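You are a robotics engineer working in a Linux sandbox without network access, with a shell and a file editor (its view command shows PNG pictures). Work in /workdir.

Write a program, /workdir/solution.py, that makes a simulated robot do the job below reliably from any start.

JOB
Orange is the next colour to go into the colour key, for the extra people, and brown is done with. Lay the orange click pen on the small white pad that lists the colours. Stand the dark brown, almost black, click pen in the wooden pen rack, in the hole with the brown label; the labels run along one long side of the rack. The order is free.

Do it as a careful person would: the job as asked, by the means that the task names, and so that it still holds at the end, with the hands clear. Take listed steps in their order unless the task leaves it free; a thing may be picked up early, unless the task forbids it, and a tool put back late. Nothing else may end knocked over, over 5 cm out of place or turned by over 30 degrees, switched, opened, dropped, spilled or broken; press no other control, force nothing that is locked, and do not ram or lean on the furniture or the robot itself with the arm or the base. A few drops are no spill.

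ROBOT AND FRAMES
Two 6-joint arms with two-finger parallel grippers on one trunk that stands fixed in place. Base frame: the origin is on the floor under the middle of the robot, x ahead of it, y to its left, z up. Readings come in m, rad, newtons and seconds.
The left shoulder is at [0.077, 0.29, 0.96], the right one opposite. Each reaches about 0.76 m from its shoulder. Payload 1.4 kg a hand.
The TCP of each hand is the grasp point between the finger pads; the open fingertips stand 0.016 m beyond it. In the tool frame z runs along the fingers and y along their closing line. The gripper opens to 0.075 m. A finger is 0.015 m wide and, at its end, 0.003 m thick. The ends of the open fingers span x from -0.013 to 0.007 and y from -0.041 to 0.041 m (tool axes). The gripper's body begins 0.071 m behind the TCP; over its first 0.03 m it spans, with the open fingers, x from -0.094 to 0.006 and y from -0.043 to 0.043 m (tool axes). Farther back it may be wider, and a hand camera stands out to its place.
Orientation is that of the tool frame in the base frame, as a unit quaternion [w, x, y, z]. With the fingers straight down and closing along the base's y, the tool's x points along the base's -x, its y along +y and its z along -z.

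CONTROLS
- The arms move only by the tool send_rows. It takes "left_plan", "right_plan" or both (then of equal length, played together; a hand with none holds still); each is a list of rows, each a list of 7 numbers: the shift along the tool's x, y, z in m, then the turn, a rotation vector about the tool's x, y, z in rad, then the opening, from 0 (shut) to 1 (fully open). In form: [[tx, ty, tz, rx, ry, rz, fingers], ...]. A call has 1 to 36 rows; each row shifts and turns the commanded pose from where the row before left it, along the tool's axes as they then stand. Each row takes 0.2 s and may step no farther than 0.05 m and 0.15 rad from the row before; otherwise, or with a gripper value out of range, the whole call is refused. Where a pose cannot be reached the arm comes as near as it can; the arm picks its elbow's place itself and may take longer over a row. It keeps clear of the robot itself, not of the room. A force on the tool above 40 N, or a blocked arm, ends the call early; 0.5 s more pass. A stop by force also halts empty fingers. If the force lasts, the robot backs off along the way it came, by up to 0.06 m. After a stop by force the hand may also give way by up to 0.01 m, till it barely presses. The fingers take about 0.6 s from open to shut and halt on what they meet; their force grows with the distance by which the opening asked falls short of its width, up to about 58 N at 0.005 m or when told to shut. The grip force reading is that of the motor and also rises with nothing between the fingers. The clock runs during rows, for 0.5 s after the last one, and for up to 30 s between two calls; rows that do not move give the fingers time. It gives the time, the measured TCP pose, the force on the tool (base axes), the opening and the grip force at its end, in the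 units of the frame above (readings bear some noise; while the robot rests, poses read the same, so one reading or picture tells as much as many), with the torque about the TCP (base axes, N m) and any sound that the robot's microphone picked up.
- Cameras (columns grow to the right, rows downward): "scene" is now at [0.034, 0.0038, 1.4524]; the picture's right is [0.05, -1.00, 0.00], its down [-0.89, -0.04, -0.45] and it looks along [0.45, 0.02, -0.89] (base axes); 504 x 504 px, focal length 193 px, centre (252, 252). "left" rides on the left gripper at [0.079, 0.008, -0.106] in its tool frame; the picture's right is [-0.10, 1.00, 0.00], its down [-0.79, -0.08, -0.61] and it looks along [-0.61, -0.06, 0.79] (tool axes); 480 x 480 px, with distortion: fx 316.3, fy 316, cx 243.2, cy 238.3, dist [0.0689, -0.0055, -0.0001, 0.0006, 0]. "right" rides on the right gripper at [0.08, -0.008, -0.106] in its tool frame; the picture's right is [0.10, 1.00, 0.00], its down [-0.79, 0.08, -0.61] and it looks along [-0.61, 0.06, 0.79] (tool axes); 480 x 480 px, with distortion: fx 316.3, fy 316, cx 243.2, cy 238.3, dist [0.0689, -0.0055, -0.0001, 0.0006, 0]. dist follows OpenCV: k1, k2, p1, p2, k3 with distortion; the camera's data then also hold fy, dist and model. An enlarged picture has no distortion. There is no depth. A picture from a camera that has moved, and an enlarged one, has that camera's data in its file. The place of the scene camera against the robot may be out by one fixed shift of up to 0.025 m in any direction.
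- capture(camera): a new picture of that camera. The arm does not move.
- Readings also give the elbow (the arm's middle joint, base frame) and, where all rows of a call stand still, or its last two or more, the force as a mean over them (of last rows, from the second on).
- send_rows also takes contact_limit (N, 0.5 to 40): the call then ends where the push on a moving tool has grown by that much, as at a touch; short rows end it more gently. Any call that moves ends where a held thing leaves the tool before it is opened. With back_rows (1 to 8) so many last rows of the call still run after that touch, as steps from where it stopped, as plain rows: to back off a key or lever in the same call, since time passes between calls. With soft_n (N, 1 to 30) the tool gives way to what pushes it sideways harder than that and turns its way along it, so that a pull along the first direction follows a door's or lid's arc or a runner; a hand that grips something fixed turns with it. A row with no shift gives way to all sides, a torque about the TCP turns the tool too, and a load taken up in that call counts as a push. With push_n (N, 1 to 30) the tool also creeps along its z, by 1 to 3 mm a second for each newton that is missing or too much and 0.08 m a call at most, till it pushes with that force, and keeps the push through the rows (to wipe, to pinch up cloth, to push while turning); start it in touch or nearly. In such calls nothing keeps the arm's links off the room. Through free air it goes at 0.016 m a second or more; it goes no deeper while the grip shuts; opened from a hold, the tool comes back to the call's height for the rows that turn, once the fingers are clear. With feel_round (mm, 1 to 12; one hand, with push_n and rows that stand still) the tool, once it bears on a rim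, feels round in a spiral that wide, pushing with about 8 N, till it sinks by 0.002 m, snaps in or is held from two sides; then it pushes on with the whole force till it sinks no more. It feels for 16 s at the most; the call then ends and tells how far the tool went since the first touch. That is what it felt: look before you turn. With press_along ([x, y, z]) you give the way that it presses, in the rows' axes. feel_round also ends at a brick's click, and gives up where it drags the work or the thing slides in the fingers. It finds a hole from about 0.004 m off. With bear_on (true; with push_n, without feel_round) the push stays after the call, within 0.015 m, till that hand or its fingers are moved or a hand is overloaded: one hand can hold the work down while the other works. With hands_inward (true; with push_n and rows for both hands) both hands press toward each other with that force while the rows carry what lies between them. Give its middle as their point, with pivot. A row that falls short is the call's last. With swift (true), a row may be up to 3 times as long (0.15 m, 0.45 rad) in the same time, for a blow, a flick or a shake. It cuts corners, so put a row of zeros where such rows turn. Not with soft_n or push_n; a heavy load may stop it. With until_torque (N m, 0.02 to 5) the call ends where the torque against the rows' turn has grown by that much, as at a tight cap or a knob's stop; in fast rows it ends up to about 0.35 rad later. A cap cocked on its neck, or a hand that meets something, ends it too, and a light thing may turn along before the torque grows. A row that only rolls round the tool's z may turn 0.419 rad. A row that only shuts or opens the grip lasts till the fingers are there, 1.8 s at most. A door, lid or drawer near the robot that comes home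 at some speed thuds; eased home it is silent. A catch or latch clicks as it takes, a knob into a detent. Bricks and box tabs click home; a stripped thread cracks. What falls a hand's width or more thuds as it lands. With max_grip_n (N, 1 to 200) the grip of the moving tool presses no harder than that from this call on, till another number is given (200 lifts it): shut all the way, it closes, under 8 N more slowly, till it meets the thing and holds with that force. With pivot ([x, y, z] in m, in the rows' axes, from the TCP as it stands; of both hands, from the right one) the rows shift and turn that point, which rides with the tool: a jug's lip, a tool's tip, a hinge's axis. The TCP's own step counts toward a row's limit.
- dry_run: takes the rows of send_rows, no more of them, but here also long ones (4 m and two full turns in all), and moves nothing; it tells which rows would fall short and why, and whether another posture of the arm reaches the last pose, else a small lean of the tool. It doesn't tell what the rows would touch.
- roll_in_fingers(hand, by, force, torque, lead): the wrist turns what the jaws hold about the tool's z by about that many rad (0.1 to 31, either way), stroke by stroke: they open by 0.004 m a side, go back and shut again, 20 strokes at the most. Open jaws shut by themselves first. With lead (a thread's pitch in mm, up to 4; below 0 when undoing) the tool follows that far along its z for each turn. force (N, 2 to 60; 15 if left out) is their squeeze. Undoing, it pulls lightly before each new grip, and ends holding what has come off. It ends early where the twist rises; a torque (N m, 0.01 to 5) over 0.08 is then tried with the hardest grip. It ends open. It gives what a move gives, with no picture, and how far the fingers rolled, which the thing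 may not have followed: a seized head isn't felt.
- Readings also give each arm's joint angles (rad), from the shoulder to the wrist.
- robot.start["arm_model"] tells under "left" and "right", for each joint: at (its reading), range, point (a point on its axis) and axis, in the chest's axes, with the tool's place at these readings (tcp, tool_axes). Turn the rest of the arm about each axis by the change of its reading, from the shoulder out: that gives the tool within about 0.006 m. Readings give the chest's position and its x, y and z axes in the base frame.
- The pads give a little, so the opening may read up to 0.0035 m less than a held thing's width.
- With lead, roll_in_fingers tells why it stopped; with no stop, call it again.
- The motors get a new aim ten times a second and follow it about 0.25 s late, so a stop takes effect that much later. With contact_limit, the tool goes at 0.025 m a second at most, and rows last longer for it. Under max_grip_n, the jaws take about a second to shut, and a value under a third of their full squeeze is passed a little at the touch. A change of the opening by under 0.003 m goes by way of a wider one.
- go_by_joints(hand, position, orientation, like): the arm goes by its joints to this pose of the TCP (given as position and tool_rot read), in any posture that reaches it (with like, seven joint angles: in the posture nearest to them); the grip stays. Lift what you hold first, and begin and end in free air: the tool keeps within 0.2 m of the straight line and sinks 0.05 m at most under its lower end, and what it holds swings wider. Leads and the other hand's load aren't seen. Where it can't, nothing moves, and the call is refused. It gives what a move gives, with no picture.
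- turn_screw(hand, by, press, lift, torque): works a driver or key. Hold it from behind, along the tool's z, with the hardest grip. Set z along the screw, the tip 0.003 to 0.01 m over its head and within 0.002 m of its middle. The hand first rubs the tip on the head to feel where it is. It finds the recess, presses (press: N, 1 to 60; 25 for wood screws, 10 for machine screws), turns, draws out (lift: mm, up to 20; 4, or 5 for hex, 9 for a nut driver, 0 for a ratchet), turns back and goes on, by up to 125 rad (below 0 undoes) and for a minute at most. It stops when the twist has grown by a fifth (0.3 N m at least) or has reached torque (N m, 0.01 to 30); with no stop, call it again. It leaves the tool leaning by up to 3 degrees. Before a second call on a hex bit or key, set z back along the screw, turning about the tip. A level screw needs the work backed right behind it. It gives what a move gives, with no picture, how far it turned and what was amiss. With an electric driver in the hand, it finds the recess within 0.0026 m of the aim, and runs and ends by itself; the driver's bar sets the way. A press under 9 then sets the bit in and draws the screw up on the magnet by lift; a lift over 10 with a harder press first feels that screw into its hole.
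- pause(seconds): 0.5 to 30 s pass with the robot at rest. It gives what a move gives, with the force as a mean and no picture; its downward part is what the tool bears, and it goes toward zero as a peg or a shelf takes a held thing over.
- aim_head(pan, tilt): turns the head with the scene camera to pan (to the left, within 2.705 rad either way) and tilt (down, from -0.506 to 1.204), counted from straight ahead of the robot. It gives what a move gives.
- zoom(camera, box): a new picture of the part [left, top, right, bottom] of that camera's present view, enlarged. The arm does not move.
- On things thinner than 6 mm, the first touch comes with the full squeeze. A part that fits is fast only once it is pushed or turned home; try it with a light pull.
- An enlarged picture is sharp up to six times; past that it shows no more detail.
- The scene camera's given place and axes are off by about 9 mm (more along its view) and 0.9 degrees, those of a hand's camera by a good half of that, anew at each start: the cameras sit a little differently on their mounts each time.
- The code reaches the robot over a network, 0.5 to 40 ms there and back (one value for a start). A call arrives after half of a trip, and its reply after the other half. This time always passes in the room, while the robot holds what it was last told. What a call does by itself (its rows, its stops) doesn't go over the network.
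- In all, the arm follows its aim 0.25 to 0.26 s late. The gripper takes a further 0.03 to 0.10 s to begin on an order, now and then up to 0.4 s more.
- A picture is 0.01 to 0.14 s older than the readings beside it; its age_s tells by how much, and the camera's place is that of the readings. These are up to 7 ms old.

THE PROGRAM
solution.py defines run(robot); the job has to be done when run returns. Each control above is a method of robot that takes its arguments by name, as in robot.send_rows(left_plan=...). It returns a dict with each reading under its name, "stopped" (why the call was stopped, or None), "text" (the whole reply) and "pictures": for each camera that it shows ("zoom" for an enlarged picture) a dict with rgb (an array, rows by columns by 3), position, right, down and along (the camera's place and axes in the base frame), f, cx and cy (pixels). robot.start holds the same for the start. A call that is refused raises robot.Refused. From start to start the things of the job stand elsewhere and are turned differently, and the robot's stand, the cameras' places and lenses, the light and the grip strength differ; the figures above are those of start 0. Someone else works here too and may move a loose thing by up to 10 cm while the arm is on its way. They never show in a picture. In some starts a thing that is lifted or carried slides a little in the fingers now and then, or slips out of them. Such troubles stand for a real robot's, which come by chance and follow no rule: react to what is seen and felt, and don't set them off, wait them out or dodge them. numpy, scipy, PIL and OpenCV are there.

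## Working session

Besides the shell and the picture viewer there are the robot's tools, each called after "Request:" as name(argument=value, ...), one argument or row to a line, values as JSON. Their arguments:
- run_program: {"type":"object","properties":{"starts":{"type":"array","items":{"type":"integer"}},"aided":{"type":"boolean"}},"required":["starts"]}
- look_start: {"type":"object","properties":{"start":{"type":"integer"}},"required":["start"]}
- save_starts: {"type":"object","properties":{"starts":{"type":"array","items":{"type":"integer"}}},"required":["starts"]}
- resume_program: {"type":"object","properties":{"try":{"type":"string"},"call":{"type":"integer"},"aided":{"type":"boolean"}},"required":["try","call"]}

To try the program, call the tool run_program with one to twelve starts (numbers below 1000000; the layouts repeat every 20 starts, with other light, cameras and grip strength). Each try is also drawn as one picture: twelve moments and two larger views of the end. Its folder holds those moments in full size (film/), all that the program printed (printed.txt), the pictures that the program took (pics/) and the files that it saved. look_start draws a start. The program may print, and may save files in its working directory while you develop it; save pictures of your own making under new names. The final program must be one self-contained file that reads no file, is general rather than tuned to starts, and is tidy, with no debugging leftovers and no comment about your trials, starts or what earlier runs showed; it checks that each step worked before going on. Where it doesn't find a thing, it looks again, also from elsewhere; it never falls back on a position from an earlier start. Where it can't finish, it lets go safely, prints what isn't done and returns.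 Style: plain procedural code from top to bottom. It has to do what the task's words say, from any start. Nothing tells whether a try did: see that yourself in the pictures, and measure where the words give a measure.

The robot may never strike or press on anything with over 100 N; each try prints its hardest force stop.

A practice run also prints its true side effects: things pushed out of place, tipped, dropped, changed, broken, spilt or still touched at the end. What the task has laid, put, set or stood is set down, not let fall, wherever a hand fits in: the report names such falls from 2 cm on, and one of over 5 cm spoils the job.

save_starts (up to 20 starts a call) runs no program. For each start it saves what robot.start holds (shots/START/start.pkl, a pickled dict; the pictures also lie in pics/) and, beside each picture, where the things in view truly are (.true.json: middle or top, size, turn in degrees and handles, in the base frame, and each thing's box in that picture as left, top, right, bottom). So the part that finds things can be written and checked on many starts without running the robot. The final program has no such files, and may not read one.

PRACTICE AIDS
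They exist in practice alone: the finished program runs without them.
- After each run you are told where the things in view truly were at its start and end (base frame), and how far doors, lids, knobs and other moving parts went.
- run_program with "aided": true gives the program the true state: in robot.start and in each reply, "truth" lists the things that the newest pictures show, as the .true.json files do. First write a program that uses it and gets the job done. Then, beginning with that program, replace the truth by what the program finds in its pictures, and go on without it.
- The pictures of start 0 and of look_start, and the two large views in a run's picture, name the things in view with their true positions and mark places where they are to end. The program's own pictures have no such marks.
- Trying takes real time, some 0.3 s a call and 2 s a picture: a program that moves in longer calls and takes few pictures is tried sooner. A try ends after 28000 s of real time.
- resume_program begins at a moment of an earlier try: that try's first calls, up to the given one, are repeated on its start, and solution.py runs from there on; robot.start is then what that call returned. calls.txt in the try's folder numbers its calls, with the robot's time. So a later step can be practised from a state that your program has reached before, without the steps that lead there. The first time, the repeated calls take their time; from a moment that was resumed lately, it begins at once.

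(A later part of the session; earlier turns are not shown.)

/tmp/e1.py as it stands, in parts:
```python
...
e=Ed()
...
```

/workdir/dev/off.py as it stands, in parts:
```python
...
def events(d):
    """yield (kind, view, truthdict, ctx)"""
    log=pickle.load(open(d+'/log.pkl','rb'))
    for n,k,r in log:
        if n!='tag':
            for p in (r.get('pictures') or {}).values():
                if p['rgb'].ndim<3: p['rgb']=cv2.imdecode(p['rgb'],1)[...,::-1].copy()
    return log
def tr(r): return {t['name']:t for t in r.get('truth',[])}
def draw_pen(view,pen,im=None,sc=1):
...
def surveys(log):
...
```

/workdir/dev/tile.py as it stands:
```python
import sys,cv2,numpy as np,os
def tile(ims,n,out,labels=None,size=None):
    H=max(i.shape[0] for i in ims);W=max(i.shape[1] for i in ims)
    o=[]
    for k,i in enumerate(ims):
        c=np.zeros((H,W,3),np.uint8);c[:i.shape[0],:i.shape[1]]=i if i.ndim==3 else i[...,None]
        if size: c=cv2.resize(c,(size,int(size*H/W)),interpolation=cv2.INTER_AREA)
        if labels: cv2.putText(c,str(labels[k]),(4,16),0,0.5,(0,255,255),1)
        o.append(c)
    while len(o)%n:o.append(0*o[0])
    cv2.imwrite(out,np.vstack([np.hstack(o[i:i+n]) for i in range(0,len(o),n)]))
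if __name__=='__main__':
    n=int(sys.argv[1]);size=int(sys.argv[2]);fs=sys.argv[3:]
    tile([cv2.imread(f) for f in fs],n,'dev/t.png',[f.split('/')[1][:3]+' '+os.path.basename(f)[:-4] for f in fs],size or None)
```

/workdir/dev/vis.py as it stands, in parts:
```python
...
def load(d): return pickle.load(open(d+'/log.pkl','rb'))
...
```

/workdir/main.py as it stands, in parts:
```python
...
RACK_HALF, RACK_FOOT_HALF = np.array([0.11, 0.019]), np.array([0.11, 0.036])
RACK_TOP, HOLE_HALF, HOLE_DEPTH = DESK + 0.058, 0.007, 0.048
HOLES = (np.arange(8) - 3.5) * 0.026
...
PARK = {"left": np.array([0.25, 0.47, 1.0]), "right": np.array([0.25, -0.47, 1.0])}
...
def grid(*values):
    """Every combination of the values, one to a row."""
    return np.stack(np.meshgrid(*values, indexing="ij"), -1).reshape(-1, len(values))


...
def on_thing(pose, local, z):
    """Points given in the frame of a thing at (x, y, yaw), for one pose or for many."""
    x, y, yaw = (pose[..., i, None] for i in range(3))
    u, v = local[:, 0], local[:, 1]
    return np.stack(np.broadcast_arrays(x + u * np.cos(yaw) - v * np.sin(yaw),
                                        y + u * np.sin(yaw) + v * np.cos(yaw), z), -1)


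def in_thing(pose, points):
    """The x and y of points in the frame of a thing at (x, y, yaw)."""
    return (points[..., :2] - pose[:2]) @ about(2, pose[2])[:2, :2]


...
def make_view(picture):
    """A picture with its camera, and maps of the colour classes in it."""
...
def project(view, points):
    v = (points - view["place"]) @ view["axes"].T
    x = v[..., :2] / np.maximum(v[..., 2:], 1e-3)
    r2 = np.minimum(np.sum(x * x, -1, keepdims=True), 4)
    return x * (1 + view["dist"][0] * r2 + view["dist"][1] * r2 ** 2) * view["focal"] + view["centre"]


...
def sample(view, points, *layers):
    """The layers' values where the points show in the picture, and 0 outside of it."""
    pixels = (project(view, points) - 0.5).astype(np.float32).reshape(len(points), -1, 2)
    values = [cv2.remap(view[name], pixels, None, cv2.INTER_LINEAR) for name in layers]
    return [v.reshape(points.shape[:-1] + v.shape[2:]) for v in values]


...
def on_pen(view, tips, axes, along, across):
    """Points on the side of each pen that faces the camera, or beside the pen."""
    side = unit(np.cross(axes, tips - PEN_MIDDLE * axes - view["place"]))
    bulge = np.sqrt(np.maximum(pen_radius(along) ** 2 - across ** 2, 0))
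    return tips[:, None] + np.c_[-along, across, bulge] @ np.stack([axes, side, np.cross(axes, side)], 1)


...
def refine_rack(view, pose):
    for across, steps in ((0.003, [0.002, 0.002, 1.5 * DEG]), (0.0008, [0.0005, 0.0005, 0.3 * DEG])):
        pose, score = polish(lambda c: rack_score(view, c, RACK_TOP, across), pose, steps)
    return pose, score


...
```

Request:
run_program(
  starts=[0,1,6,7,8,9],
  aided=true,
)

```text
start 0: the program ran to its end; ended at 292 s after 106 calls; force stops 0; side effects: none; picture: runs/014_start0/film.png
truly, at the start (base frame, m): orange click pen middle [0.498, -0.135, 0.765], turned 164.0 degrees; color key pad middle [0.655, -0.121, 0.763], turned 59.0 degrees; brown click pen middle [0.418, -0.001, 0.765], turned -179.0 degrees; brown rack hole top [0.412, 0.21, 0.77], turned -45.0 degrees; pen rack middle [0.403, 0.219, 0.789], turned -45.0 degrees; orange pen clip middle [0.541, -0.148, 0.772], turned to -0.0 degrees (shut 0.0, open 9.0); brown pen clip middle [0.462, 0.0, 0.772], turned to -0.0 degrees (shut 0.0, open 9.0); brown pen button middle [0.482, 0.0, 0.765], slid to -0.0 (shut 0.0, open 0.008); lime green pen button middle [0.574, 0.121, 0.765], slid to -0.0 (shut 0.0, open 0.008); blue pen button middle [0.587, 0.134, 0.765], slid to 0.0035 (shut 0.0, open 0.008); blue pen clip middle [0.595, 0.119, 0.769], turned to -0.0 degrees (shut 0.0, open 9.0); lime green pen clip middle [0.594, 0.116, 0.765], turned to -0.0 degrees (shut 0.0, open 9.0); coaster middle [0.438, 0.382, 0.763], turned -45.0 degrees; lime green click pen middle [0.627, 0.085, 0.765], turned -34.0 degrees; blue click pen middle [0.635, 0.097, 0.765], turned -37.0 degrees; notepad middle [0.347, 0.495, 0.763],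 turned -48.0 degrees
truly, at the end (base frame, m): orange click pen middle [0.658, -0.116, 0.772], turned 180.0 degrees; color key pad middle [0.655, -0.121, 0.763], turned 59.0 degrees; brown click pen middle [0.413, 0.207, 0.837], turned 122.0 degrees; brown rack hole top [0.412, 0.21, 0.77], turned -45.0 degrees; yellow pencil middle [0.264, 0.568, 0.763], turned 48.0 degrees; notepad middle [0.347, 0.495, 0.763], turned -48.0 degrees; eraser middle [0.191, 0.587, 0.766], turned 35.0 degrees; coaster middle [0.438, 0.382, 0.763], turned -45.0 degrees; brown pen clip middle [0.407, 0.209, 0.882], turned to -0.0 degrees (shut 0.0, open 9.0); pen rack middle [0.403, 0.219, 0.789], turned -45.0 degrees; teal pen clip middle [0.53, 0.285, 0.769], turned to -0.0 degrees (shut 0.0, open 9.0); teal pen button middle [0.522, 0.266, 0.765], slid to -0.0 (shut 0.0, open 0.008); teal click pen middle [0.564, 0.314, 0.765], turned 49.0 degrees; purple pen button middle [0.535, 0.264, 0.765], slid to -0.0 (shut 0.0, open 0.008); purple pen clip middle [0.553, 0.274, 0.769], turned to -0.0 degrees (shut 0.0, open 9.0); red pen clip middle [0.548, 0.257, 0.771], turned to -0.0 degrees (shut 0.0, open 9.0)
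truly, parts that move: orange pen clip turns from 0 (shut) to 9 (open) degrees: -0 at the start, -0 to -0 on the way, -0 at the end; brown pen clip turns from 0 (shut) to 9 (open) degrees: -0 at the start, -0 to -0 on the way, -0 at the end; brown pen button slides from 0 (shut) to 8 (open) mm: -0 at the start, -0 to -0 on the way, -0 at the end; lime green pen button slides from 0 (shut) to 8 (open) mm: -0 at the start, -0 to -0 on the way, -0 at the end; blue pen button slides from 0 (shut) to 8 (open) mm: 3.5 at the start, 3.5 to 3.5 on the way, 3.5 at the end; blue pen clip turns from 0 (shut) to 9 (open) degrees: -0 at the start, -0 to -0 on the way, -0 at the end; lime green pen clip turns from 0 (shut) to 9 (open) degrees: -0 at the start, -0 to -0 on the way, -0 at the end; teal pen clip turns from 0 (shut) to 9 (open) degrees: -0 at the start, -0 to -0 on the way, -0 at the end

start 1: the program ran to its end; ended at 307 s after 111 calls; force stops 0; side effects: none; picture: runs/014_start1/film.png
truly, at the start (base frame, m): orange click pen middle [0.49, -0.087, 0.765], turned -58.0 degrees; color key pad middle [0.64, -0.278, 0.763], turned 42.0 degrees; brown click pen middle [0.443, 0.029, 0.765], turned -151.0 degrees; brown rack hole top [0.377, 0.175, 0.77], turned -45.0 degrees; pen rack middle [0.368, 0.184, 0.789], turned -45.0 degrees; brown pen clip middle [0.482, 0.051, 0.772], turned to -0.0 degrees (shut 0.0, open 9.0); orange pen clip middle [0.467, -0.049, 0.772], turned to -0.0 degrees (shut 0.0, open 9.0); brown pen button middle [0.499, 0.06, 0.765], slid to -0.0 (shut 0.0, open 0.008); orange pen button middle [0.457, -0.033, 0.765], slid to -0.0 (shut 0.0, open 0.008); teal pen button middle [0.487, 0.231, 0.765],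 slid to -0.0 (shut 0.0, open 0.008); purple pen button middle [0.5, 0.229, 0.765], slid to -0.0 (shut 0.0, open 0.008); red pen clip middle [0.512, 0.222, 0.771], turned to -0.0 degrees (shut 0.0, open 9.0); lime green pen button middle [0.539, 0.085, 0.765], slid to -0.0 (shut 0.0, open 0.008); teal pen clip middle [0.495, 0.249, 0.769], turned to -0.0 degrees (shut 0.0, open 9.0); blue pen button middle [0.551, 0.099, 0.765], slid to 0.0035 (shut 0.0, open 0.008); purple pen clip middle [0.518, 0.239, 0.769], turned to -0.0 degrees (shut 0.0, open 9.0)
truly, at the end (base frame, m): orange click pen middle [0.642, -0.276, 0.772], turned -33.0 degrees; color key pad middle [0.639, -0.279, 0.763], turned 42.0 degrees; brown click pen middle [0.377, 0.173, 0.837], turned -178.0 degrees; brown rack hole top [0.377, 0.175, 0.77], turned -45.0 degrees; yellow pencil middle [0.229, 0.533, 0.763], turned 48.0 degrees; notepad middle [0.311, 0.46, 0.763], turned -48.0 degrees; coaster middle [0.403, 0.346, 0.763], turned -45.0 degrees; brown pen clip middle [0.378, 0.165, 0.882], turned to -0.0 degrees (shut 0.0, open 9.0); pen rack middle [0.368, 0.184, 0.789], turned -45.0 degrees; teal pen clip middle [0.495, 0.249, 0.769], turned to -0.0 degrees (shut 0.0, open 9.0); teal pen button middle [0.487, 0.231, 0.765], slid to -0.0 (shut 0.0, open 0.008); teal click pen middle [0.529, 0.279, 0.765], turned 49.0 degrees; purple pen button middle [0.5, 0.229, 0.765], slid to -0.0 (shut 0.0, open 0.008); purple click pen middle [0.543, 0.276, 0.765], turned 48.0 degrees; purple pen clip middle [0.518, 0.239, 0.769], turned to -0.0 degrees (shut 0.0, open 9.0); red pen clip middle [0.512, 0.222, 0.771], turned to -0.0 degrees (shut 0.0, open 9.0)
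truly, parts that move: brown pen clip turns from 0 (shut) to 9 (open) degrees: -0 at the start, -0 to -0 on the way, -0 at the end; orange pen clip turns from 0 (shut) to 9 (open) degrees: -0 at the start, -0 to -0 on the way, -0 at the end; brown pen button slides from 0 (shut) to 8 (open) mm: -0 at the start, -0 to -0 on the way, -0 at the end; orange pen button slides from 0 (shut) to 8 (open) mm: -0 at the start, -0 to -0 on the way, -0 at the end; teal pen button slides from 0 (shut) to 8 (open) mm: -0 at the start, -0 to -0 on the way, -0 at the end; purple pen button slides from 0 (shut) to 8 (open) mm: -0 at the start, -0 to -0 on the way, -0 at the end; red pen clip turns from 0 (shut) to 9 (open) degrees: -0 at the start, -0 to -0 on the way, -0 at the end; lime green pen button slides from 0 (shut) to 8 (open) mm: -0 at the start, -0 to -0 on the way, -0 at the end

start 6: the program ran to its end; ended at 309 s after 110 calls; force stops 0; side effects: none; picture: runs/014_start6/film.png
truly, at the start (base frame, m): orange click pen middle [0.396, -0.115, 0.765], turned 104.0 degrees; color key pad middle [0.65, -0.22, 0.763], turned 50.0 degrees; brown click pen middle [0.476, -0.007, 0.765], turned 37.0 degrees; brown rack hole top [0.377, 0.175, 0.77], turned -45.0 degrees; pen rack middle [0.368, 0.184, 0.789], turned -45.0 degrees; orange pen clip middle [0.406, -0.159, 0.772], turned to -0.0 degrees (shut 0.0, open 9.0); orange pen button middle [0.411, -0.177, 0.765], slid to -0.0 (shut 0.0, open 0.008); brown pen button middle [0.425, -0.046, 0.765], slid to -0.0 (shut 0.0, open 0.008); brown pen clip middle [0.44, -0.034, 0.772], turned to -0.0 degrees (shut 0.0, open 9.0); teal pen button middle [0.487, 0.231, 0.765], slid to -0.0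 (shut 0.0, open 0.008); red pen button middle [0.503, 0.204, 0.765], slid to -0.0 (shut 0.0, open 0.008); purple pen button middle [0.5, 0.229, 0.765], slid to -0.0 (shut 0.0, open 0.008); red pen clip middle [0.512, 0.222, 0.771], turned to -0.0 degrees (shut 0.0, open 9.0); coaster middle [0.403, 0.346, 0.763], turned -45.0 degrees; lime green pen button middle [0.539, 0.085, 0.765], slid to -0.0 (shut 0.0, open 0.008); purple pen clip middle [0.518, 0.239, 0.769], turned to -0.0 degrees (shut 0.0, open 9.0)
truly, at the end (base frame, m): orange click pen middle [0.654, -0.214, 0.772], turned -25.0 degrees; color key pad middle [0.65, -0.22, 0.763], turned 50.0 degrees; brown click pen middle [0.382, 0.175, 0.836], turned 180.0 degrees; brown rack hole top [0.377, 0.175, 0.77], turned -45.0 degrees; notepad middle [0.311, 0.46, 0.763], turned -48.0 degrees; yellow pencil middle [0.229, 0.533, 0.763], turned 48.0 degrees; coaster middle [0.403, 0.346, 0.763], turned -45.0 degrees; brown pen button middle [0.392, 0.175, 0.9], slid to -0.0 (shut 0.0, open 0.008); pen rack middle [0.368, 0.184, 0.789], turned -45.0 degrees; teal pen clip middle [0.495, 0.249, 0.769], turned to -0.0 degrees (shut 0.0, open 9.0); teal pen button middle [0.487, 0.231, 0.765], slid to -0.0 (shut 0.0, open 0.008); teal click pen middle [0.529, 0.279, 0.765], turned 49.0 degrees; purple pen button middle [0.5, 0.229, 0.765], slid to -0.0 (shut 0.0, open 0.008); purple click pen middle [0.543, 0.276, 0.765], turned 48.0 degrees; purple pen clip middle [0.518, 0.239, 0.769], turned to -0.0 degrees (shut 0.0, open 9.0); red pen clip middle [0.512, 0.222, 0.771], turned to -0.0 degrees (shut 0.0, open 9.0)
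truly, parts that move: orange pen clip turns from 0 (shut) to 9 (open) degrees: -0 at the start, -0 to -0 on the way, -0 at the end; orange pen button slides from 0 (shut) to 8 (open) mm: -0 at the start, -0 to -0 on the way, -0 at the end; brown pen button slides from 0 (shut) to 8 (open) mm: -0 at the start, -0 to -0 on the way, -0 at the end; brown pen clip turns from 0 (shut) to 9 (open) degrees: -0 at the start, -0 to -0 on the way, -0 at the end; teal pen button slides from 0 (shut) to 8 (open) mm: -0 at the start, -0 to -0 on the way, -0 at the end; red pen button slides from 0 (shut) to 8 (open) mm: -0 at the start, -0 to -0 on the way, -0 at the end; purple pen button slides from 0 (shut) to 8 (open) mm: -0 at the start, -0 to -0 on the way, -0 at the end; red pen clip turns from 0 (shut) to 9 (open) degrees: -0 at the start, -0 to -0 on the way, -0 at the end

start 7: the program ran to its end; ended at 1138 s after 388 calls; force stops 0; side effects: none; picture: runs/014_start7/film.png
truly, at the start (base frame, m): orange click pen middle [0.417, 0.031, 0.765], turned 70.0 degrees; color key pad middle [0.563, -0.081, 0.763], turned 157.0 degrees; brown click pen middle [0.34, 0.054, 0.765], turned -131.0 degrees; brown rack hole top [0.377, 0.246, 0.77], turned -45.0 degrees; pen rack middle [0.368, 0.255, 0.789], turned -45.0 degrees; brown pen clip middle [0.369, 0.088, 0.772], turned to -0.0 degrees (shut 0.0, open 9.0); brown pen button middle [0.382, 0.102, 0.765], slid to -0.0 (shut 0.0, open 0.008); orange pen button middle [0.395, -0.029, 0.765], slid to -0.0 (shut 0.0, open 0.008); orange pen clip middle [0.402, -0.011, 0.772], turned to -0.0 degrees (shut 0.0, open 9.0); red pen button middle [0.503, 0.275, 0.765], slid to -0.0 (shut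 0.0, open 0.008); teal pen clip middle [0.495, 0.32, 0.769], turned to -0.0 degrees (shut 0.0, open 9.0); lime green pen button middle [0.539, 0.156, 0.765], slid to -0.0 (shut 0.0, open 0.008); green pen button middle [0.532, 0.27, 0.765], slid to 0.0035 (shut 0.0, open 0.008); blue pen button middle [0.551, 0.169, 0.765], slid to 0.0035 (shut 0.0, open 0.008); green pen clip middle [0.547, 0.278, 0.769], turned to -0.0 degrees (shut 0.0, open 9.0); blue pen clip middle [0.56, 0.155, 0.769], turned to -0.0 degrees (shut 0.0, open 9.0)
truly, at the end (base frame, m): orange click pen middle [0.562, -0.081, 0.772], turned 67.0 degrees; color key pad middle [0.562, -0.081, 0.763], turned 157.0 degrees; brown click pen middle [0.359, 0.047, 0.765], turned 140.0 degrees; brown rack hole top [0.375, 0.243, 0.77], turned -46.0 degrees; notepad middle [0.311, 0.531, 0.763], turned -48.0 degrees; yellow pencil middle [0.229, 0.604, 0.763], turned 48.0 degrees; coaster middle [0.403, 0.417, 0.763], turned -45.0 degrees; pen rack middle [0.366, 0.253, 0.789], turned -46.0 degrees; teal pen clip middle [0.495, 0.32, 0.769], turned to -0.0 degrees (shut 0.0, open 9.0); teal pen button middle [0.487, 0.302, 0.765], slid to -0.0 (shut 0.0, open 0.008); purple pen button middle [0.5, 0.3, 0.765], slid to -0.0 (shut 0.0, open 0.008); teal click pen middle [0.529, 0.349, 0.765], turned 49.0 degrees; purple pen clip middle [0.517, 0.309, 0.769], turned to -0.0 degrees (shut 0.0, open 9.0); red pen clip middle [0.512, 0.293, 0.771], turned to -0.0 degrees (shut 0.0, open 9.0); purple click pen middle [0.543, 0.347, 0.765], turned 48.0 degrees; red pen button middle [0.503, 0.275, 0.765], slid to -0.0 (shut 0.0, open 0.008)
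truly, parts that move: brown pen clip turns from 0 (shut) to 9 (open) degrees: -0 at the start, -0 to -0 on the way, -0 at the end; brown pen button slides from 0 (shut) to 8 (open) mm: -0 at the start, -0 to -0 on the way, -0 at the end; orange pen button slides from 0 (shut) to 8 (open) mm: -0 at the start, -0 to -0 on the way, -0 at the end; orange pen clip turns from 0 (shut) to 9 (open) degrees: -0 at the start, -0 to -0 on the way, -0 at the end; red pen button slides from 0 (shut) to 8 (open) mm: -0 at the start, -0 to -0 on the way, -0 at the end; teal pen clip turns from 0 (shut) to 9 (open) degrees: -0 at the start, -0 to -0 on the way, -0 at the end; lime green pen button slides from 0 (shut) to 8 (open) mm: -0 at the start, -0 to -0 on the way, -0 at the end; green pen button slides from 0 (shut) to 8 (open) mm: 3.5 at the start, 3.5 to 3.5 on the way, 3.5 at the end
Looking again, as the brown label is not where it was.
Looking again, as the brown pen does not show above the rack.
Looking again, as the brown pen does not show above the rack.
Looking again, as the brown pen does not show above the rack.
Looking again, as the brown pen does not show above the rack.
Looking again, as the brown pen does not show above the rack.
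Looking again, as the brown pen does not show above the rack.
Not done: the brown pen is not in its place.

start 8: the program ran to its end; ended at 235 s after 88 calls; force stops 0; side effects: none; picture: runs/014_start8/film.png
truly, at the start (base frame, m): orange click pen middle [0.586, -0.054, 0.765], turned -37.0 degrees; color key pad middle [0.579, -0.183, 0.763], turned -143.0 degrees; brown click pen middle [0.34, 0.07, 0.765], turned -36.0 degrees; brown rack hole top [0.377, 0.175, 0.77], turned -45.0 degrees; brown pen clip middle [0.303, 0.096, 0.772], turned to -0.0 degrees (shut 0.0, open 9.0); brown pen button middle [0.288, 0.108, 0.765], slid to -0.0 (shut 0.0, open 0.008); pen rack middle [0.368, 0.184, 0.789], turned -45.0 degrees; red pen button middle [0.503, 0.204, 0.765], slid to -0.0 (shut 0.0, open 0.008); purple pen button middle [0.5, 0.229, 0.765], slid to -0.0 (shut 0.0, open 0.008); red pen clip middle [0.512, 0.222, 0.771], turned to -0.0 degrees (shut 0.0, open 9.0); lime green pen button middle [0.539, 0.085, 0.765], slid to -0.0 (shut 0.0, open 0.008); green pen button middle [0.532, 0.199, 0.765], slid to 0.0035 (shut 0.0, open 0.008); blue pen button middle [0.551, 0.099, 0.765], slid to 0.0035 (shut 0.0, open 0.008); orange pen button middle [0.535, -0.015, 0.765], slid to -0.0 (shut 0.0, open 0.008); coaster middle [0.403, 0.346, 0.763], turned -45.0 degrees; orange pen clip middle [0.551, -0.027, 0.772], turned to -0.0 degrees (shut 0.0, open 9.0)
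truly, at the end (base frame, m): orange click pen middle [0.569, -0.193, 0.772], turned -53.0 degrees; color key pad middle [0.579, -0.183, 0.763], turned -143.0 degrees; brown click pen middle [0.375, 0.174, 0.837], turned 65.0 degrees; brown rack hole top [0.377, 0.175, 0.77], turned -45.0 degrees; yellow pencil middle [0.229, 0.533, 0.763], turned 48.0 degrees; notepad middle [0.311, 0.46, 0.763], turned -48.0 degrees; eraser middle [0.156, 0.552, 0.766], turned 35.0 degrees; coaster middle [0.403, 0.346, 0.763], turned -45.0 degrees; brown pen button middle [0.374, 0.173, 0.901], slid to -0.0 (shut 0.0, open 0.008); brown pen clip middle [0.374, 0.166, 0.882], turned to -0.0 degrees (shut 0.0, open 9.0); pen rack middle [0.368, 0.184, 0.789], turned -45.0 degrees; teal pen clip middle [0.495, 0.249, 0.769], turned to -0.0 degrees (shut 0.0, open 9.0); teal pen button middle [0.487, 0.231, 0.765], slid to -0.0 (shut 0.0, open 0.008); teal click pen middle [0.529, 0.279, 0.765], turned 49.0 degrees; purple pen button middle [0.5, 0.229, 0.765], slid to -0.0 (shut 0.0, open 0.008); purple click pen middle [0.543, 0.276, 0.765], turned 48.0 degrees
truly, parts that move: brown pen clip turns from 0 (shut) to 9 (open) degrees: -0 at the start, -0 to -0 on the way, -0 at the end; brown pen button slides from 0 (shut) to 8 (open) mm: -0 at the start, -0 to -0 on the way, -0 at the end; red pen button slides from 0 (shut) to 8 (open) mm: -0 at the start, -0 to -0 on the way, -0 at the end; purple pen button slides from 0 (shut) to 8 (open) mm: -0 at the start, -0 to -0 on the way, -0 at the end; red pen clip turns from 0 (shut) to 9 (open) degrees: -0 at the start, -0 to -0 on the way, -0 at the end; lime green pen button slides from 0 (shut) to 8 (open) mm: -0 at the start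, -0 to -0 on the way, -0 at the end; green pen button slides from 0 (shut) to 8 (open) mm: 3.5 at the start, 3.5 to 3.5 on the way, 3.5 at the end; blue pen button slides from 0 (shut) to 8 (open) mm: 3.5 at the start, 3.5 to 3.5 on the way, 3.5 at the end

start 9: the program ran to its end; ended at 311 s after 108 calls; force stops 0; side effects: none; picture: runs/014_start9/film.png
truly, at the start (base frame, m): orange click pen middle [0.493, -0.019, 0.765], turned 75.0 degrees; color key pad middle [0.647, -0.243, 0.763], turned -127.0 degrees; brown click pen middle [0.377, 0.036, 0.765], turned -2.0 degrees; brown rack hole top [0.377, 0.175, 0.77], turned -45.0 degrees; pen rack middle [0.368, 0.184, 0.789], turned -45.0 degrees; brown pen clip middle [0.333, 0.038, 0.772], turned to -0.0 degrees (shut 0.0, open 9.0); brown pen button middle [0.313, 0.038, 0.765], slid to -0.0 (shut 0.0, open 0.008); orange pen button middle [0.476, -0.081, 0.765], slid to -0.0 (shut 0.0, open 0.008); orange pen clip middle [0.481, -0.062, 0.772], turned to -0.0 degrees (shut 0.0, open 9.0); red pen button middle [0.503, 0.204, 0.765], slid to -0.0 (shut 0.0, open 0.008); red pen clip middle [0.512, 0.222, 0.771], turned to -0.0 degrees (shut 0.0, open 9.0); lime green pen button middle [0.539, 0.085, 0.765], slid to -0.0 (shut 0.0, open 0.008); green pen button middle [0.532, 0.199, 0.765], slid to 0.0035 (shut 0.0, open 0.008); blue pen button middle [0.551, 0.099, 0.765], slid to 0.0035 (shut 0.0, open 0.008); coaster middle [0.403, 0.346, 0.763], turned -45.0 degrees; green pen clip middle [0.547, 0.207, 0.769], turned to -0.0 degrees (shut 0.0, open 9.0)
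truly, at the end (base frame, m): orange click pen middle [0.649, -0.244, 0.772], turned -37.0 degrees; color key pad middle [0.647, -0.244, 0.763], turned -127.0 degrees; brown click pen middle [0.381, 0.176, 0.837], turned -150.0 degrees; brown rack hole top [0.377, 0.175, 0.77], turned -45.0 degrees; notepad middle [0.311, 0.46, 0.763], turned -48.0 degrees; yellow pencil middle [0.229, 0.533, 0.763], turned 48.0 degrees; eraser middle [0.156, 0.552, 0.766], turned 35.0 degrees; coaster middle [0.403, 0.346, 0.763], turned -45.0 degrees; pen rack middle [0.368, 0.184, 0.789], turned -45.0 degrees; teal pen button middle [0.487, 0.231, 0.765], slid to -0.0 (shut 0.0, open 0.008); teal click pen middle [0.529, 0.279, 0.765], turned 49.0 degrees; purple pen button middle [0.5, 0.229, 0.765], slid to -0.0 (shut 0.0, open 0.008); purple click pen middle [0.543, 0.276, 0.765], turned 48.0 degrees; red pen clip middle [0.512, 0.222, 0.771], turned to -0.0 degrees (shut 0.0, open 9.0); red click pen middle [0.543, 0.255, 0.765], turned 52.0 degrees; red pen button middle [0.503, 0.204, 0.765], slid to -0.0 (shut 0.0, open 0.008)
truly, parts that move: brown pen clip turns from 0 (shut) to 9 (open) degrees: -0 at the start, -0 to -0 on the way, -0 at the end; brown pen button slides from 0 (shut) to 8 (open) mm: -0 at the start, -0 to -0 on the way, -0 at the end; orange pen button slides from 0 (shut) to 8 (open) mm: -0 at the start, -0 to -0 on the way, -0 at the end; orange pen clip turns from 0 (shut) to 9 (open) degrees: -0 at the start, -0 to -0 on the way, -0 at the end; red pen button slides from 0 (shut) to 8 (open) mm: -0 at the start, -0 to -0 on the way, -0 at the end; red pen clip turns from 0 (shut) to 9 (open) degrees: -0 at the start, -0 to -0 on the way, -0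 at the end; lime green pen button slides from 0 (shut) to 8 (open) mm: -0 at the start, -0 to -0 on the way, -0 at the end; green pen button slides from 0 (shut) to 8 (open) mm: 3.5 at the start, 3.5 to 3.5 on the way, 3.5 at the end
```

```bash
cd /workdir; awk '$1>=60 && $1<=175' runs/014_start7/trace.txt | grep -v find_pad | grep -v 'find_pen orange' | cut -c1-170; grep -h standing_score runs/014*/trace.txt | tr '\n' ' '
```

```text
60 look left sure=True shift[  2.8 -12.1  -2.6] twist[-2.   1.   0.4] at[346.9  39.9 794.7]
61 glide miss[-0.4  0.1  2.5] F[0.7, 0.6, 4.3]
62 touch_down miss[-0.4  0.   2.1] F[-0.1, 0.8, 4.6]
63 set_grip 0.022 w0.0219 f0.1 at[344.7  40.5 777.6]
71 find_pen brown [343.6  42.  765. ] 140.9 0.8
71 survey rack [372.1 240.5] 134.6 hole [0.3812 0.2312 0.818 ]
71 plan_move brown right f+1 lean20 s80 deep0.0 roll0 
73 look left sure=True shift[  6.2 -13.8   2. ] twist[-2.  -1.  -0.1] at[356.9 321.6 972.8]
75 look right sure=True shift[  2.6 -14.8  -0.9] twist[ 0.7 -1.   2.1] at[356.   28.1 859.1]
75 find_pen brown [343.5  41.2 765. ] 139.6 0.82
78 settle miss[ 0.4 -1.2 -0.1] [-0.1 -0.1  0. ]
79 look right sure=True shift[  2.7 -15.1  -1.4] twist[ 0.5 -0.8  2.1] at[355.8  29.7 789. ]
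79 find_pen brown [344.5  42.4 765. ] 140.8 0.82
80 settle miss[-0.1 -0.6  0.5] [-0.   0.1 -0.2]
81 look right sure=True shift[  2.2 -14.2  -1.3] twist[ 0.4 -1.   2.2] at[355.9  33.  790.2]
81 find_pen brown [344.4  42.5 765. ] 140.6 0.79
82 glide miss[-1.7 -1.1  0.9] F[-2.0, -1.7, 2.8]
82 touch_down miss[-1.7 -1.1  0.7] F[-2.0, -1.7, 2.8]
83 set_grip 0 w0.0089 f28.0 at[353.8  31.6 776.4]
84 take_pen f+1 lean20 s79 deep0.8
85 watch_from_side 0.85 [-0.7 -2.1  0. ]
87 watch_from_head 1.03 [381.2 231.3 818. ]
88 watch_from_side 0.79 [-0.8 -2.1  0. ]
88 measure_held_pen tip[ 6.7 -0.9 33.4] tilt[2.2 0.7] err[-0.8 -0.7 -0.6] g[0.45, 0.52] f+1 lean22 s82 deep0.0 shift[  4.9 -14.3  -1.2]
89 settle miss[ 0.2  0.1 -0.3] [ 0.  -0.  -0.2]
90 watch_from_head 0.75 [381.1 231.3 818. ]
91 watch_from_side 0.79 [-0.9 -2.2  0. ]
91 measure_held_pen tip[-2.1 -0.1  7.7] tilt[-1.1 -0.9] err[ 0.2 -0.  -1.4] g[0.38, 0.44] f+1 lean21 s83 deep-0.0 shift[  4.1 -13.2  -1.2]
92 settle miss[-0.7 -0.2 -0.5] [0.  0.1 0.1]
93 watch_from_head 0.75 [381.2 231.3 818. ]
94 watch_from_side 0.80 [-0.8 -2.2  0. ]
94 measure_held_pen tip[-0.5  1.1  9.6] tilt[-0.2  2. ] err[-0.2 -1.2  1.6] g[0.36, 0.41] f+1 lean23 s80 deep-0.0 shift[  4.8 -14.7  -1.3]
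97 settle miss[-0.1 -1.6 -4.7] [-0.5  0.4  0.2]
98 watch_from_head 0.73 [381.2 231.4 818. ]
99 watch_from_side 0.76 [-0.7 -2.4  0. ]
99 measure_held_pen tip[-1.1 -2.1  3.1] tilt[-0.6  1.3] err[ 0.6 -3.7  1. ] g[0.38, 0.35] f+1 lean25 s81 deep0.0 shift[  4.7 -17.1  -1.3]
102 settle miss[-0.2  0.7  1.6] [ 0.1 -0.2 -0.2]
103 watch_from_head 0.91 [381.2 231.3 818. ]
104 watch_from_side 0.77 [-0.7 -2.6  0. ]
104 measure_held_pen tip[ 1.1 -0.8 12.1] tilt[ 0.6 -3.5] err[0.3 0.3 2.9] g[0.39, 0.35] f+1 lean21 s78 deep0.0 shift[  5.1 -13.8  -1.5]
107 settle miss[ 0.2 -0.5 -2.3] [-0.3  0.2  0.1]
108 watch_from_head 0.67 [381.2 231.4 818. ]
109 watch_from_side 0.75 [-0.7 -2.7  0. ]
109 measure_held_pen tip[-1.4 -0.1  1.4] tilt[ 0.  -0.2] err[-0.4 -1.  -0.6] g[0.35, 0.39] f+1 lean21 s82 deep0.0 shift[  3.4 -13.1  -1.5]
113 settle miss[-0.2 -0.2  0.6] [ 0.2 -0.  -0.1]
114 watch_from_head 0.79 [381.2 231.4 818. ]
115 watch_from_side 0.76 [-0.6 -3.   0. ]
115 measure_held_pen tip[ 1.1 -0.4  9.6] tilt[-0.3  0.1] err[ 0.5 -0.5 -0.4] g[0.35, 0.46] f+1 lean21 s81 deep-0.0 shift[  5.2 -13.5  -1.5]
116 glide miss[-1.6 -0.5 -0.7] F[-3.0, -4.3, 0.7]
117 TROUBLE the brown label is not where it was
120 look right sure=True shift[  1.7 -13.9  -1.3] twist[ 1.2 -1.1  2.2] at[354.1  30.8 860.4]
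122 look right sure=True shift[  2.4 -15.2  -0.8] twist[ 0.9 -0.9  2.1] at[360.8  30.6 799.7]
123 glide miss[ 0.7 -1.6  5. ] F[-6.8, -6.2, 5.0]
124 touch_down miss[ 1.2 -1.3  4.5] F[-5.5, -3.7, 5.3]
125 set_grip 0.022 w0.0219 f0.0 at[359.1  31.  776.8]
134 find_pen brown [338.9  30.3 765. ] 139.4 0.72
134 survey rack [371.2 239.2] 134.2 hole [0.3802 0.2298 0.818 ]
134 plan_move brown right f+1 lean20 s80 deep0.0 roll0 
136 look left sure=True shift[  6.1 -14.9   1.9] twist[-2.  -0.9 -0.1] at[354.2 322.1 968.6]
138 look right sure=True shift[  1.9 -14.5  -0.9] twist[ 0.7 -0.9  2.2] at[349.8  18.4 861.1]
138 find_pen brown [339.4  29.8 765. ] 139.6 0.73
142 settle miss[ 1.  -0.  -1.3] [-0.  -0.  -0.2]
143 look right sure=True shift[  3.3 -15.2  -0.8] twist[ 0.5 -0.9  2.2] at[353.5  19.1 788.5]
143 find_pen brown [340.1  29.6 765. ] 140.4 0.77
144 glide miss[1.1 0.3 1.6] F[-3.2, -1.0, 1.9]
144 touch_down miss[1.1 0.3 1.4] F[-3.2, -1.0, 1.9]
145 set_grip 0 w0.0118 f28.7 at[351.7  19.3 776.8]
146 take_pen f+1 lean20 s80 deep1.2
147 watch_from_side 0.88 [-1.  -1.3  0. ]
149 watch_from_head 1.04 [380.2 229.9 818. ]
150 watch_from_side 0.83 [-1.1 -1.3  0. ]
150 measure_held_pen tip[ 6.4 -3.4 35.7] tilt[2.8 1.4] err[-0.9 -2.  -0.4] g[0.44, 0.51] f+1 lean22 s84 deep-0.0 shift[  3.7 -15.6  -0.8]
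151 settle miss[ 0.1 -0.7  0.2] [-0.1  0.4 -0. ]
152 watch_from_head 0.80 [380.2 230.  818. ]
153 watch_from_side 0.82 [-1.2 -1.3  0. ]
153 measure_held_pen tip[-3.4 -0.8  7.3] tilt[-2.3 -1.2] err[ 0.4 -1.4 -0.8] g[0.4, 0.4] f+1 lean21 s85 deep-0.0 shift[  3.8 -13.9  -0.8]
156 settle miss[ 0.7  0.1 -1.3] [-0.   0.2  0.1]
157 watch_from_head 0.79 [380.2 229.9 818. ]
158 watch_from_side 0.82 [-1.2 -1.5  0. ]
158 measure_held_pen tip[1.4 0.6 9.2] tilt[0.  3.5] err[ 0.3 -4.5  1.1] g[0.4, 0.39] f+1 lean24 s82 deep-0.0 shift[  4.5 -18.4  -1.1]
160 settle miss[-0.3 -0.7  0.4] [-0.   0.2  0.1]
161 watch_from_head 0.90 [380.3 230.  818. ]
162 watch_from_side 0.80 [-1.1 -1.6  0. ]
162 TROUBLE the brown pen does not show above the rack
165 look right sure=True shift[  1.7 -13.2   0.3] twist[ 0.5 -1.1  2.2] at[352.   49.1 866.4]
167 look right sure=True shift[  2.  -15.   -0.6] twist[ 1.  -1.1  2.1] at[355.6  42.5 795.6]
168 glide miss[-0.2  1.1  7. ] F[-3.3, -3.2, 4.1]
169 touch_down miss[-0.2  1.3  6.8] F[-4.1, -4.1, 5.2]
170 set_grip 0.022 w0.0219 f0.0 at[354.3  43.2 777. ]
106 standing_score 0.45 111 standing_score 0.47 110 standing_score 0.44 88 standing_score 0.40 108 standing_score 0.52 
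```

```bash
cd /workdir; cat >> dev/off.py <<'EOF'
def helds(log):
    """(call, [head view, side view], pen, hole, truth)"""
    i=-1;z=[];T={}
    for n,k,r in log:
        if n!='tag': i+=1;T.update(tr(r))
        if n=='zoom': z.append(r['pictures']['zoom'])
        if n=='tag' and k[0]=='held':
            yield i,[dict(make_view(p),axes=a,place=c) for p,(a,c) in zip(z[-2:],k[1])],k[2],k[3],dict(T)
def crop(im,c,h):
    u,v=(int(x) for x in np.clip(c,h,np.array(im.shape[1::-1])-h));return im[v-h:v+h,u-h:u+h]
EOF
cat > /tmp/v.py <<'EOF'
from off import *
ims=[]
for d,calls in (('runs/014_start7',(104,158)),('runs/012_start2',(111,))):
  log=events(d)
  for i,vs,pen,hole,T in helds(log):
    if i in calls:
        for v in vs:
            c=project(v,pen['tip']-0.035*pen['axis'])
            ims.append(cv2.resize(crop(draw_pen(v,pen,sc=2),c*2,200),(300,300),interpolation=cv2.INTER_AREA));ims.append(cv2.resize(crop((v['grey']*255).astype(np.uint8),c,100),(300,300)))
            p=project(v,on_pen(v,pen['tip'][None],pen['axis'][None],np.array([0.02,0.03,0.06]),np.zeros(3))[0]).astype(int);print(d,i,[v['rgb'][b,a].round() for a,b in p])
  if '7' in d: L=[e for e in log if e[0]!='tag'];x=L[117][2]['pictures']['zoom']['rgb'][...,::-1]
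tile(ims,4,'dev/t.png');a=cv2.imread('dev/t.png');b=np.zeros((900,504,3),np.uint8);b[:504]=x;cv2.imwrite('dev/t.png',np.hstack([a,b]))
EOF
dev/py /tmp/v.py
```

```text
runs/014_start7 104 [array([29., 25., 24.], dtype=float32), array([31., 27., 24.], dtype=float32), array([25.,  8.,  4.], dtype=float32)]
runs/014_start7 104 [array([28., 24., 22.], dtype=float32), array([29., 25., 23.], dtype=float32), array([28., 13.,  6.], dtype=float32)]
runs/014_start7 158 [array([35., 31., 30.], dtype=float32), array([29., 25., 24.], dtype=float32), array([26.,  8.,  2.], dtype=float32)]
runs/014_start7 158 [array([31., 27., 26.], dtype=float32), array([26., 22., 20.], dtype=float32), array([33., 19., 11.], dtype=float32)]
runs/012_start2 111 [array([40., 38., 43.], dtype=float32), array([37., 35., 38.], dtype=float32), array([28., 11.,  8.], dtype=float32)]
runs/012_start2 111 [array([26., 24., 22.], dtype=float32), array([26., 24., 25.], dtype=float32), array([29., 16.,  8.], dtype=float32)]
```

View /workdir/dev/t.png

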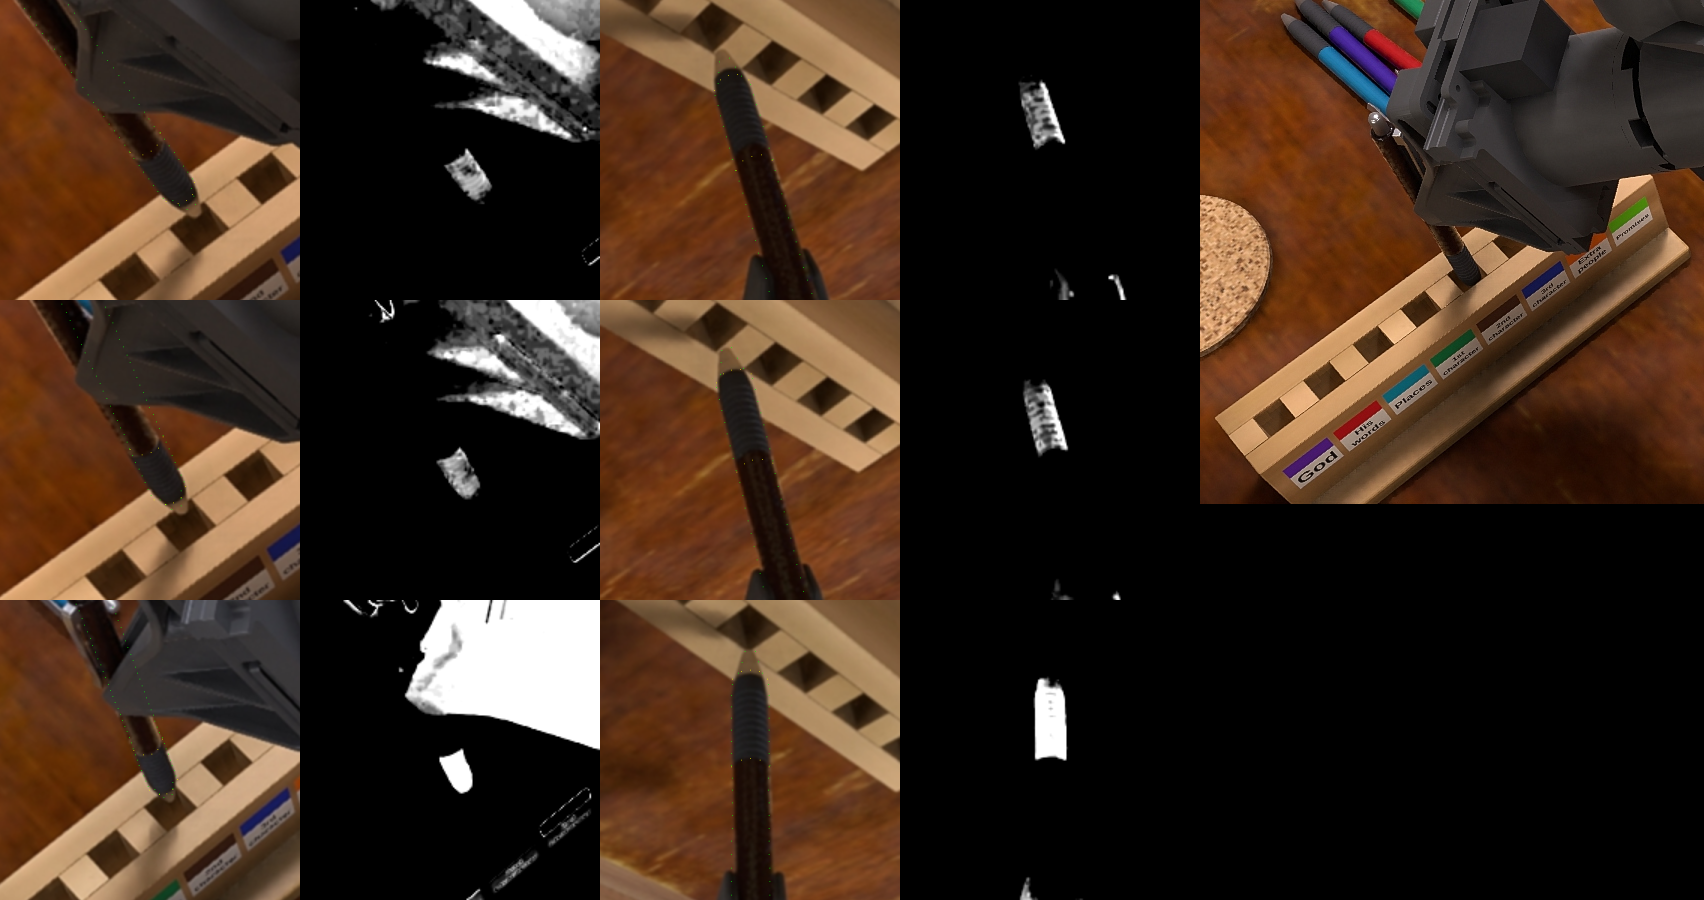

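```bash
cd /workdir; cat > /tmp/w.py <<'EOF'
from off import *
import json
for s in range(20):
    st=pickle.load(open(f'shots/{s}/start.pkl','rb'));o=''
    for h in PARK:
        m=np.median(st['pictures'][h]['rgb'][-50:],(0,1));o+=' %s %3d %.2f %.2f'%(h[0],m[1],m[0]/m[1],m[2]/m[1])
    rgb=st['pictures']['scene']['rgb'].astype(float);v=make_view(st['pictures']['scene'])
    m=np.median(sample(dict(v,rgb=rgb.astype(np.float32)),grid(np.linspace(0.03,0.1,8),np.linspace(-0.15,0.15,20),[0.88])[None],'rgb')[0][0],0);o+=' plate %3d %.2f %.2f'%(m[1],m[0]/m[1],m[2]/m[1])
    m=np.median(rgb[v['white']>0.5],0);o+=' white %3d %.2f %.2f'%(m[1],m[0]/m[1],m[2]/m[1])
    print(s,o)
log=events('runs/014_start7');L=[e for e in log if e[0]!='tag'];k=list(surveys(log))[2][3]
def vals(view,rack):
    side = np.sign(in_thing(rack, view["place"])[1])
    local = grid(HOLES, [side * RACK_HALF[1]])[:, None] + grid([-0.006, 0, 0.006], [0])
    band, text = (np.median(sample(view, on_thing(rack, local.reshape(-1, 2), RACK_TOP - depth).reshape(8, 3, 3),"rgb")[0], 1) for depth in (0.0135, 0.020))
    print((band/np.median(text.max(1))).round(2).tolist().__repr__()[:0],np.round(band/np.median(text.max(1))*100).astype(int).tolist())
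for i in (114,117):
    v=dict(make_view(L[i][2]['pictures']['zoom']),axes=k[1],place=k[2]);r,sc=refine_rack(v,k[3]);print(sc);vals(v,r)
EOF
dev/py /tmp/w.py
```

```text
0  l  51 1.00 0.96 r  50 1.00 1.00 plate  59 0.96 1.09 white 148 1.03 0.99
1  l  55 1.04 1.00 r  56 0.96 1.04 plate  57 0.95 1.10 white 152 1.01 0.99
2  l  55 1.00 1.00 r  58 1.02 1.02 plate  64 0.99 1.11 white 176 1.03 1.01
3  l  56 1.02 0.93 r  55 1.05 1.00 plate  65 1.00 1.07 white 172 1.06 0.97
4  l  50 1.02 1.00 r  48 1.02 0.96 plate  76 1.00 1.08 white 186 1.05 0.96
5  l  44 1.09 0.98 r  54 1.04 1.02 plate  70 0.97 1.09 white 175 1.02 0.98
6  l  49 1.02 1.00 r  70 1.10 0.96 plate  62 1.02 1.06 white 172 1.08 0.95
7  l  38 1.08 0.95 r  56 1.02 0.98 plate  69 1.06 1.04 white 183 1.11 0.95
8  l  54 1.04 0.98 r  47 1.13 0.96 plate  62 1.01 1.06 white 164 1.05 0.96
9  l  54 0.98 1.04 r  59 1.05 0.97 plate  63 0.96 1.14 white 156 1.02 1.01
10  l  43 1.00 0.98 r  46 1.02 0.96 plate  64 1.01 1.05 white 165 1.07 0.95
11  l  42 1.05 1.00 r  48 1.02 1.00 plate  55 1.02 1.06 white 155 1.07 0.96
12  l  51 1.00 0.98 r  55 1.00 0.96 plate  44 0.96 1.08 white 142 1.02 0.96
13  l  53 1.00 1.02 r  53 1.04 0.98 plate  59 1.03 1.04 white 179 1.09 0.94
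14  l  51 0.98 1.00 r  43 1.00 1.02 plate  62 0.97 1.07 white 155 1.03 0.98
15  l  45 1.00 1.00 r  47 1.00 1.00 plate  56 0.99 1.07 white 151 1.05 0.97
16  l  57 0.98 0.98 r  53 1.11 0.96 plate  58 0.99 1.06 white 164 1.04 0.96
17  l  54 0.98 0.98 r  60 1.00 1.00 plate  66 0.99 1.08 white 166 1.05 0.96
18  l  50 1.02 0.98 r  54 0.98 1.04 plate  65 0.99 1.09 white 169 1.04 0.99
19  l  59 0.95 1.05 r  41 1.07 0.98 plate  63 0.95 1.10 white 151 1.02 0.99
0.7939818
 [[52, 92, 7], [100, 38, 3], [15, 17, 53], [32, 15, 7], [11, 47, 22], [9, 63, 71], [104, 11, 12], [51, 18, 78]]
0.6032571
 [[48, 83, 6], [53, 27, 11], [14, 16, 50], [30, 15, 7], [10, 47, 23], [8, 63, 73], [98, 10, 11], [49, 17, 74]]
```

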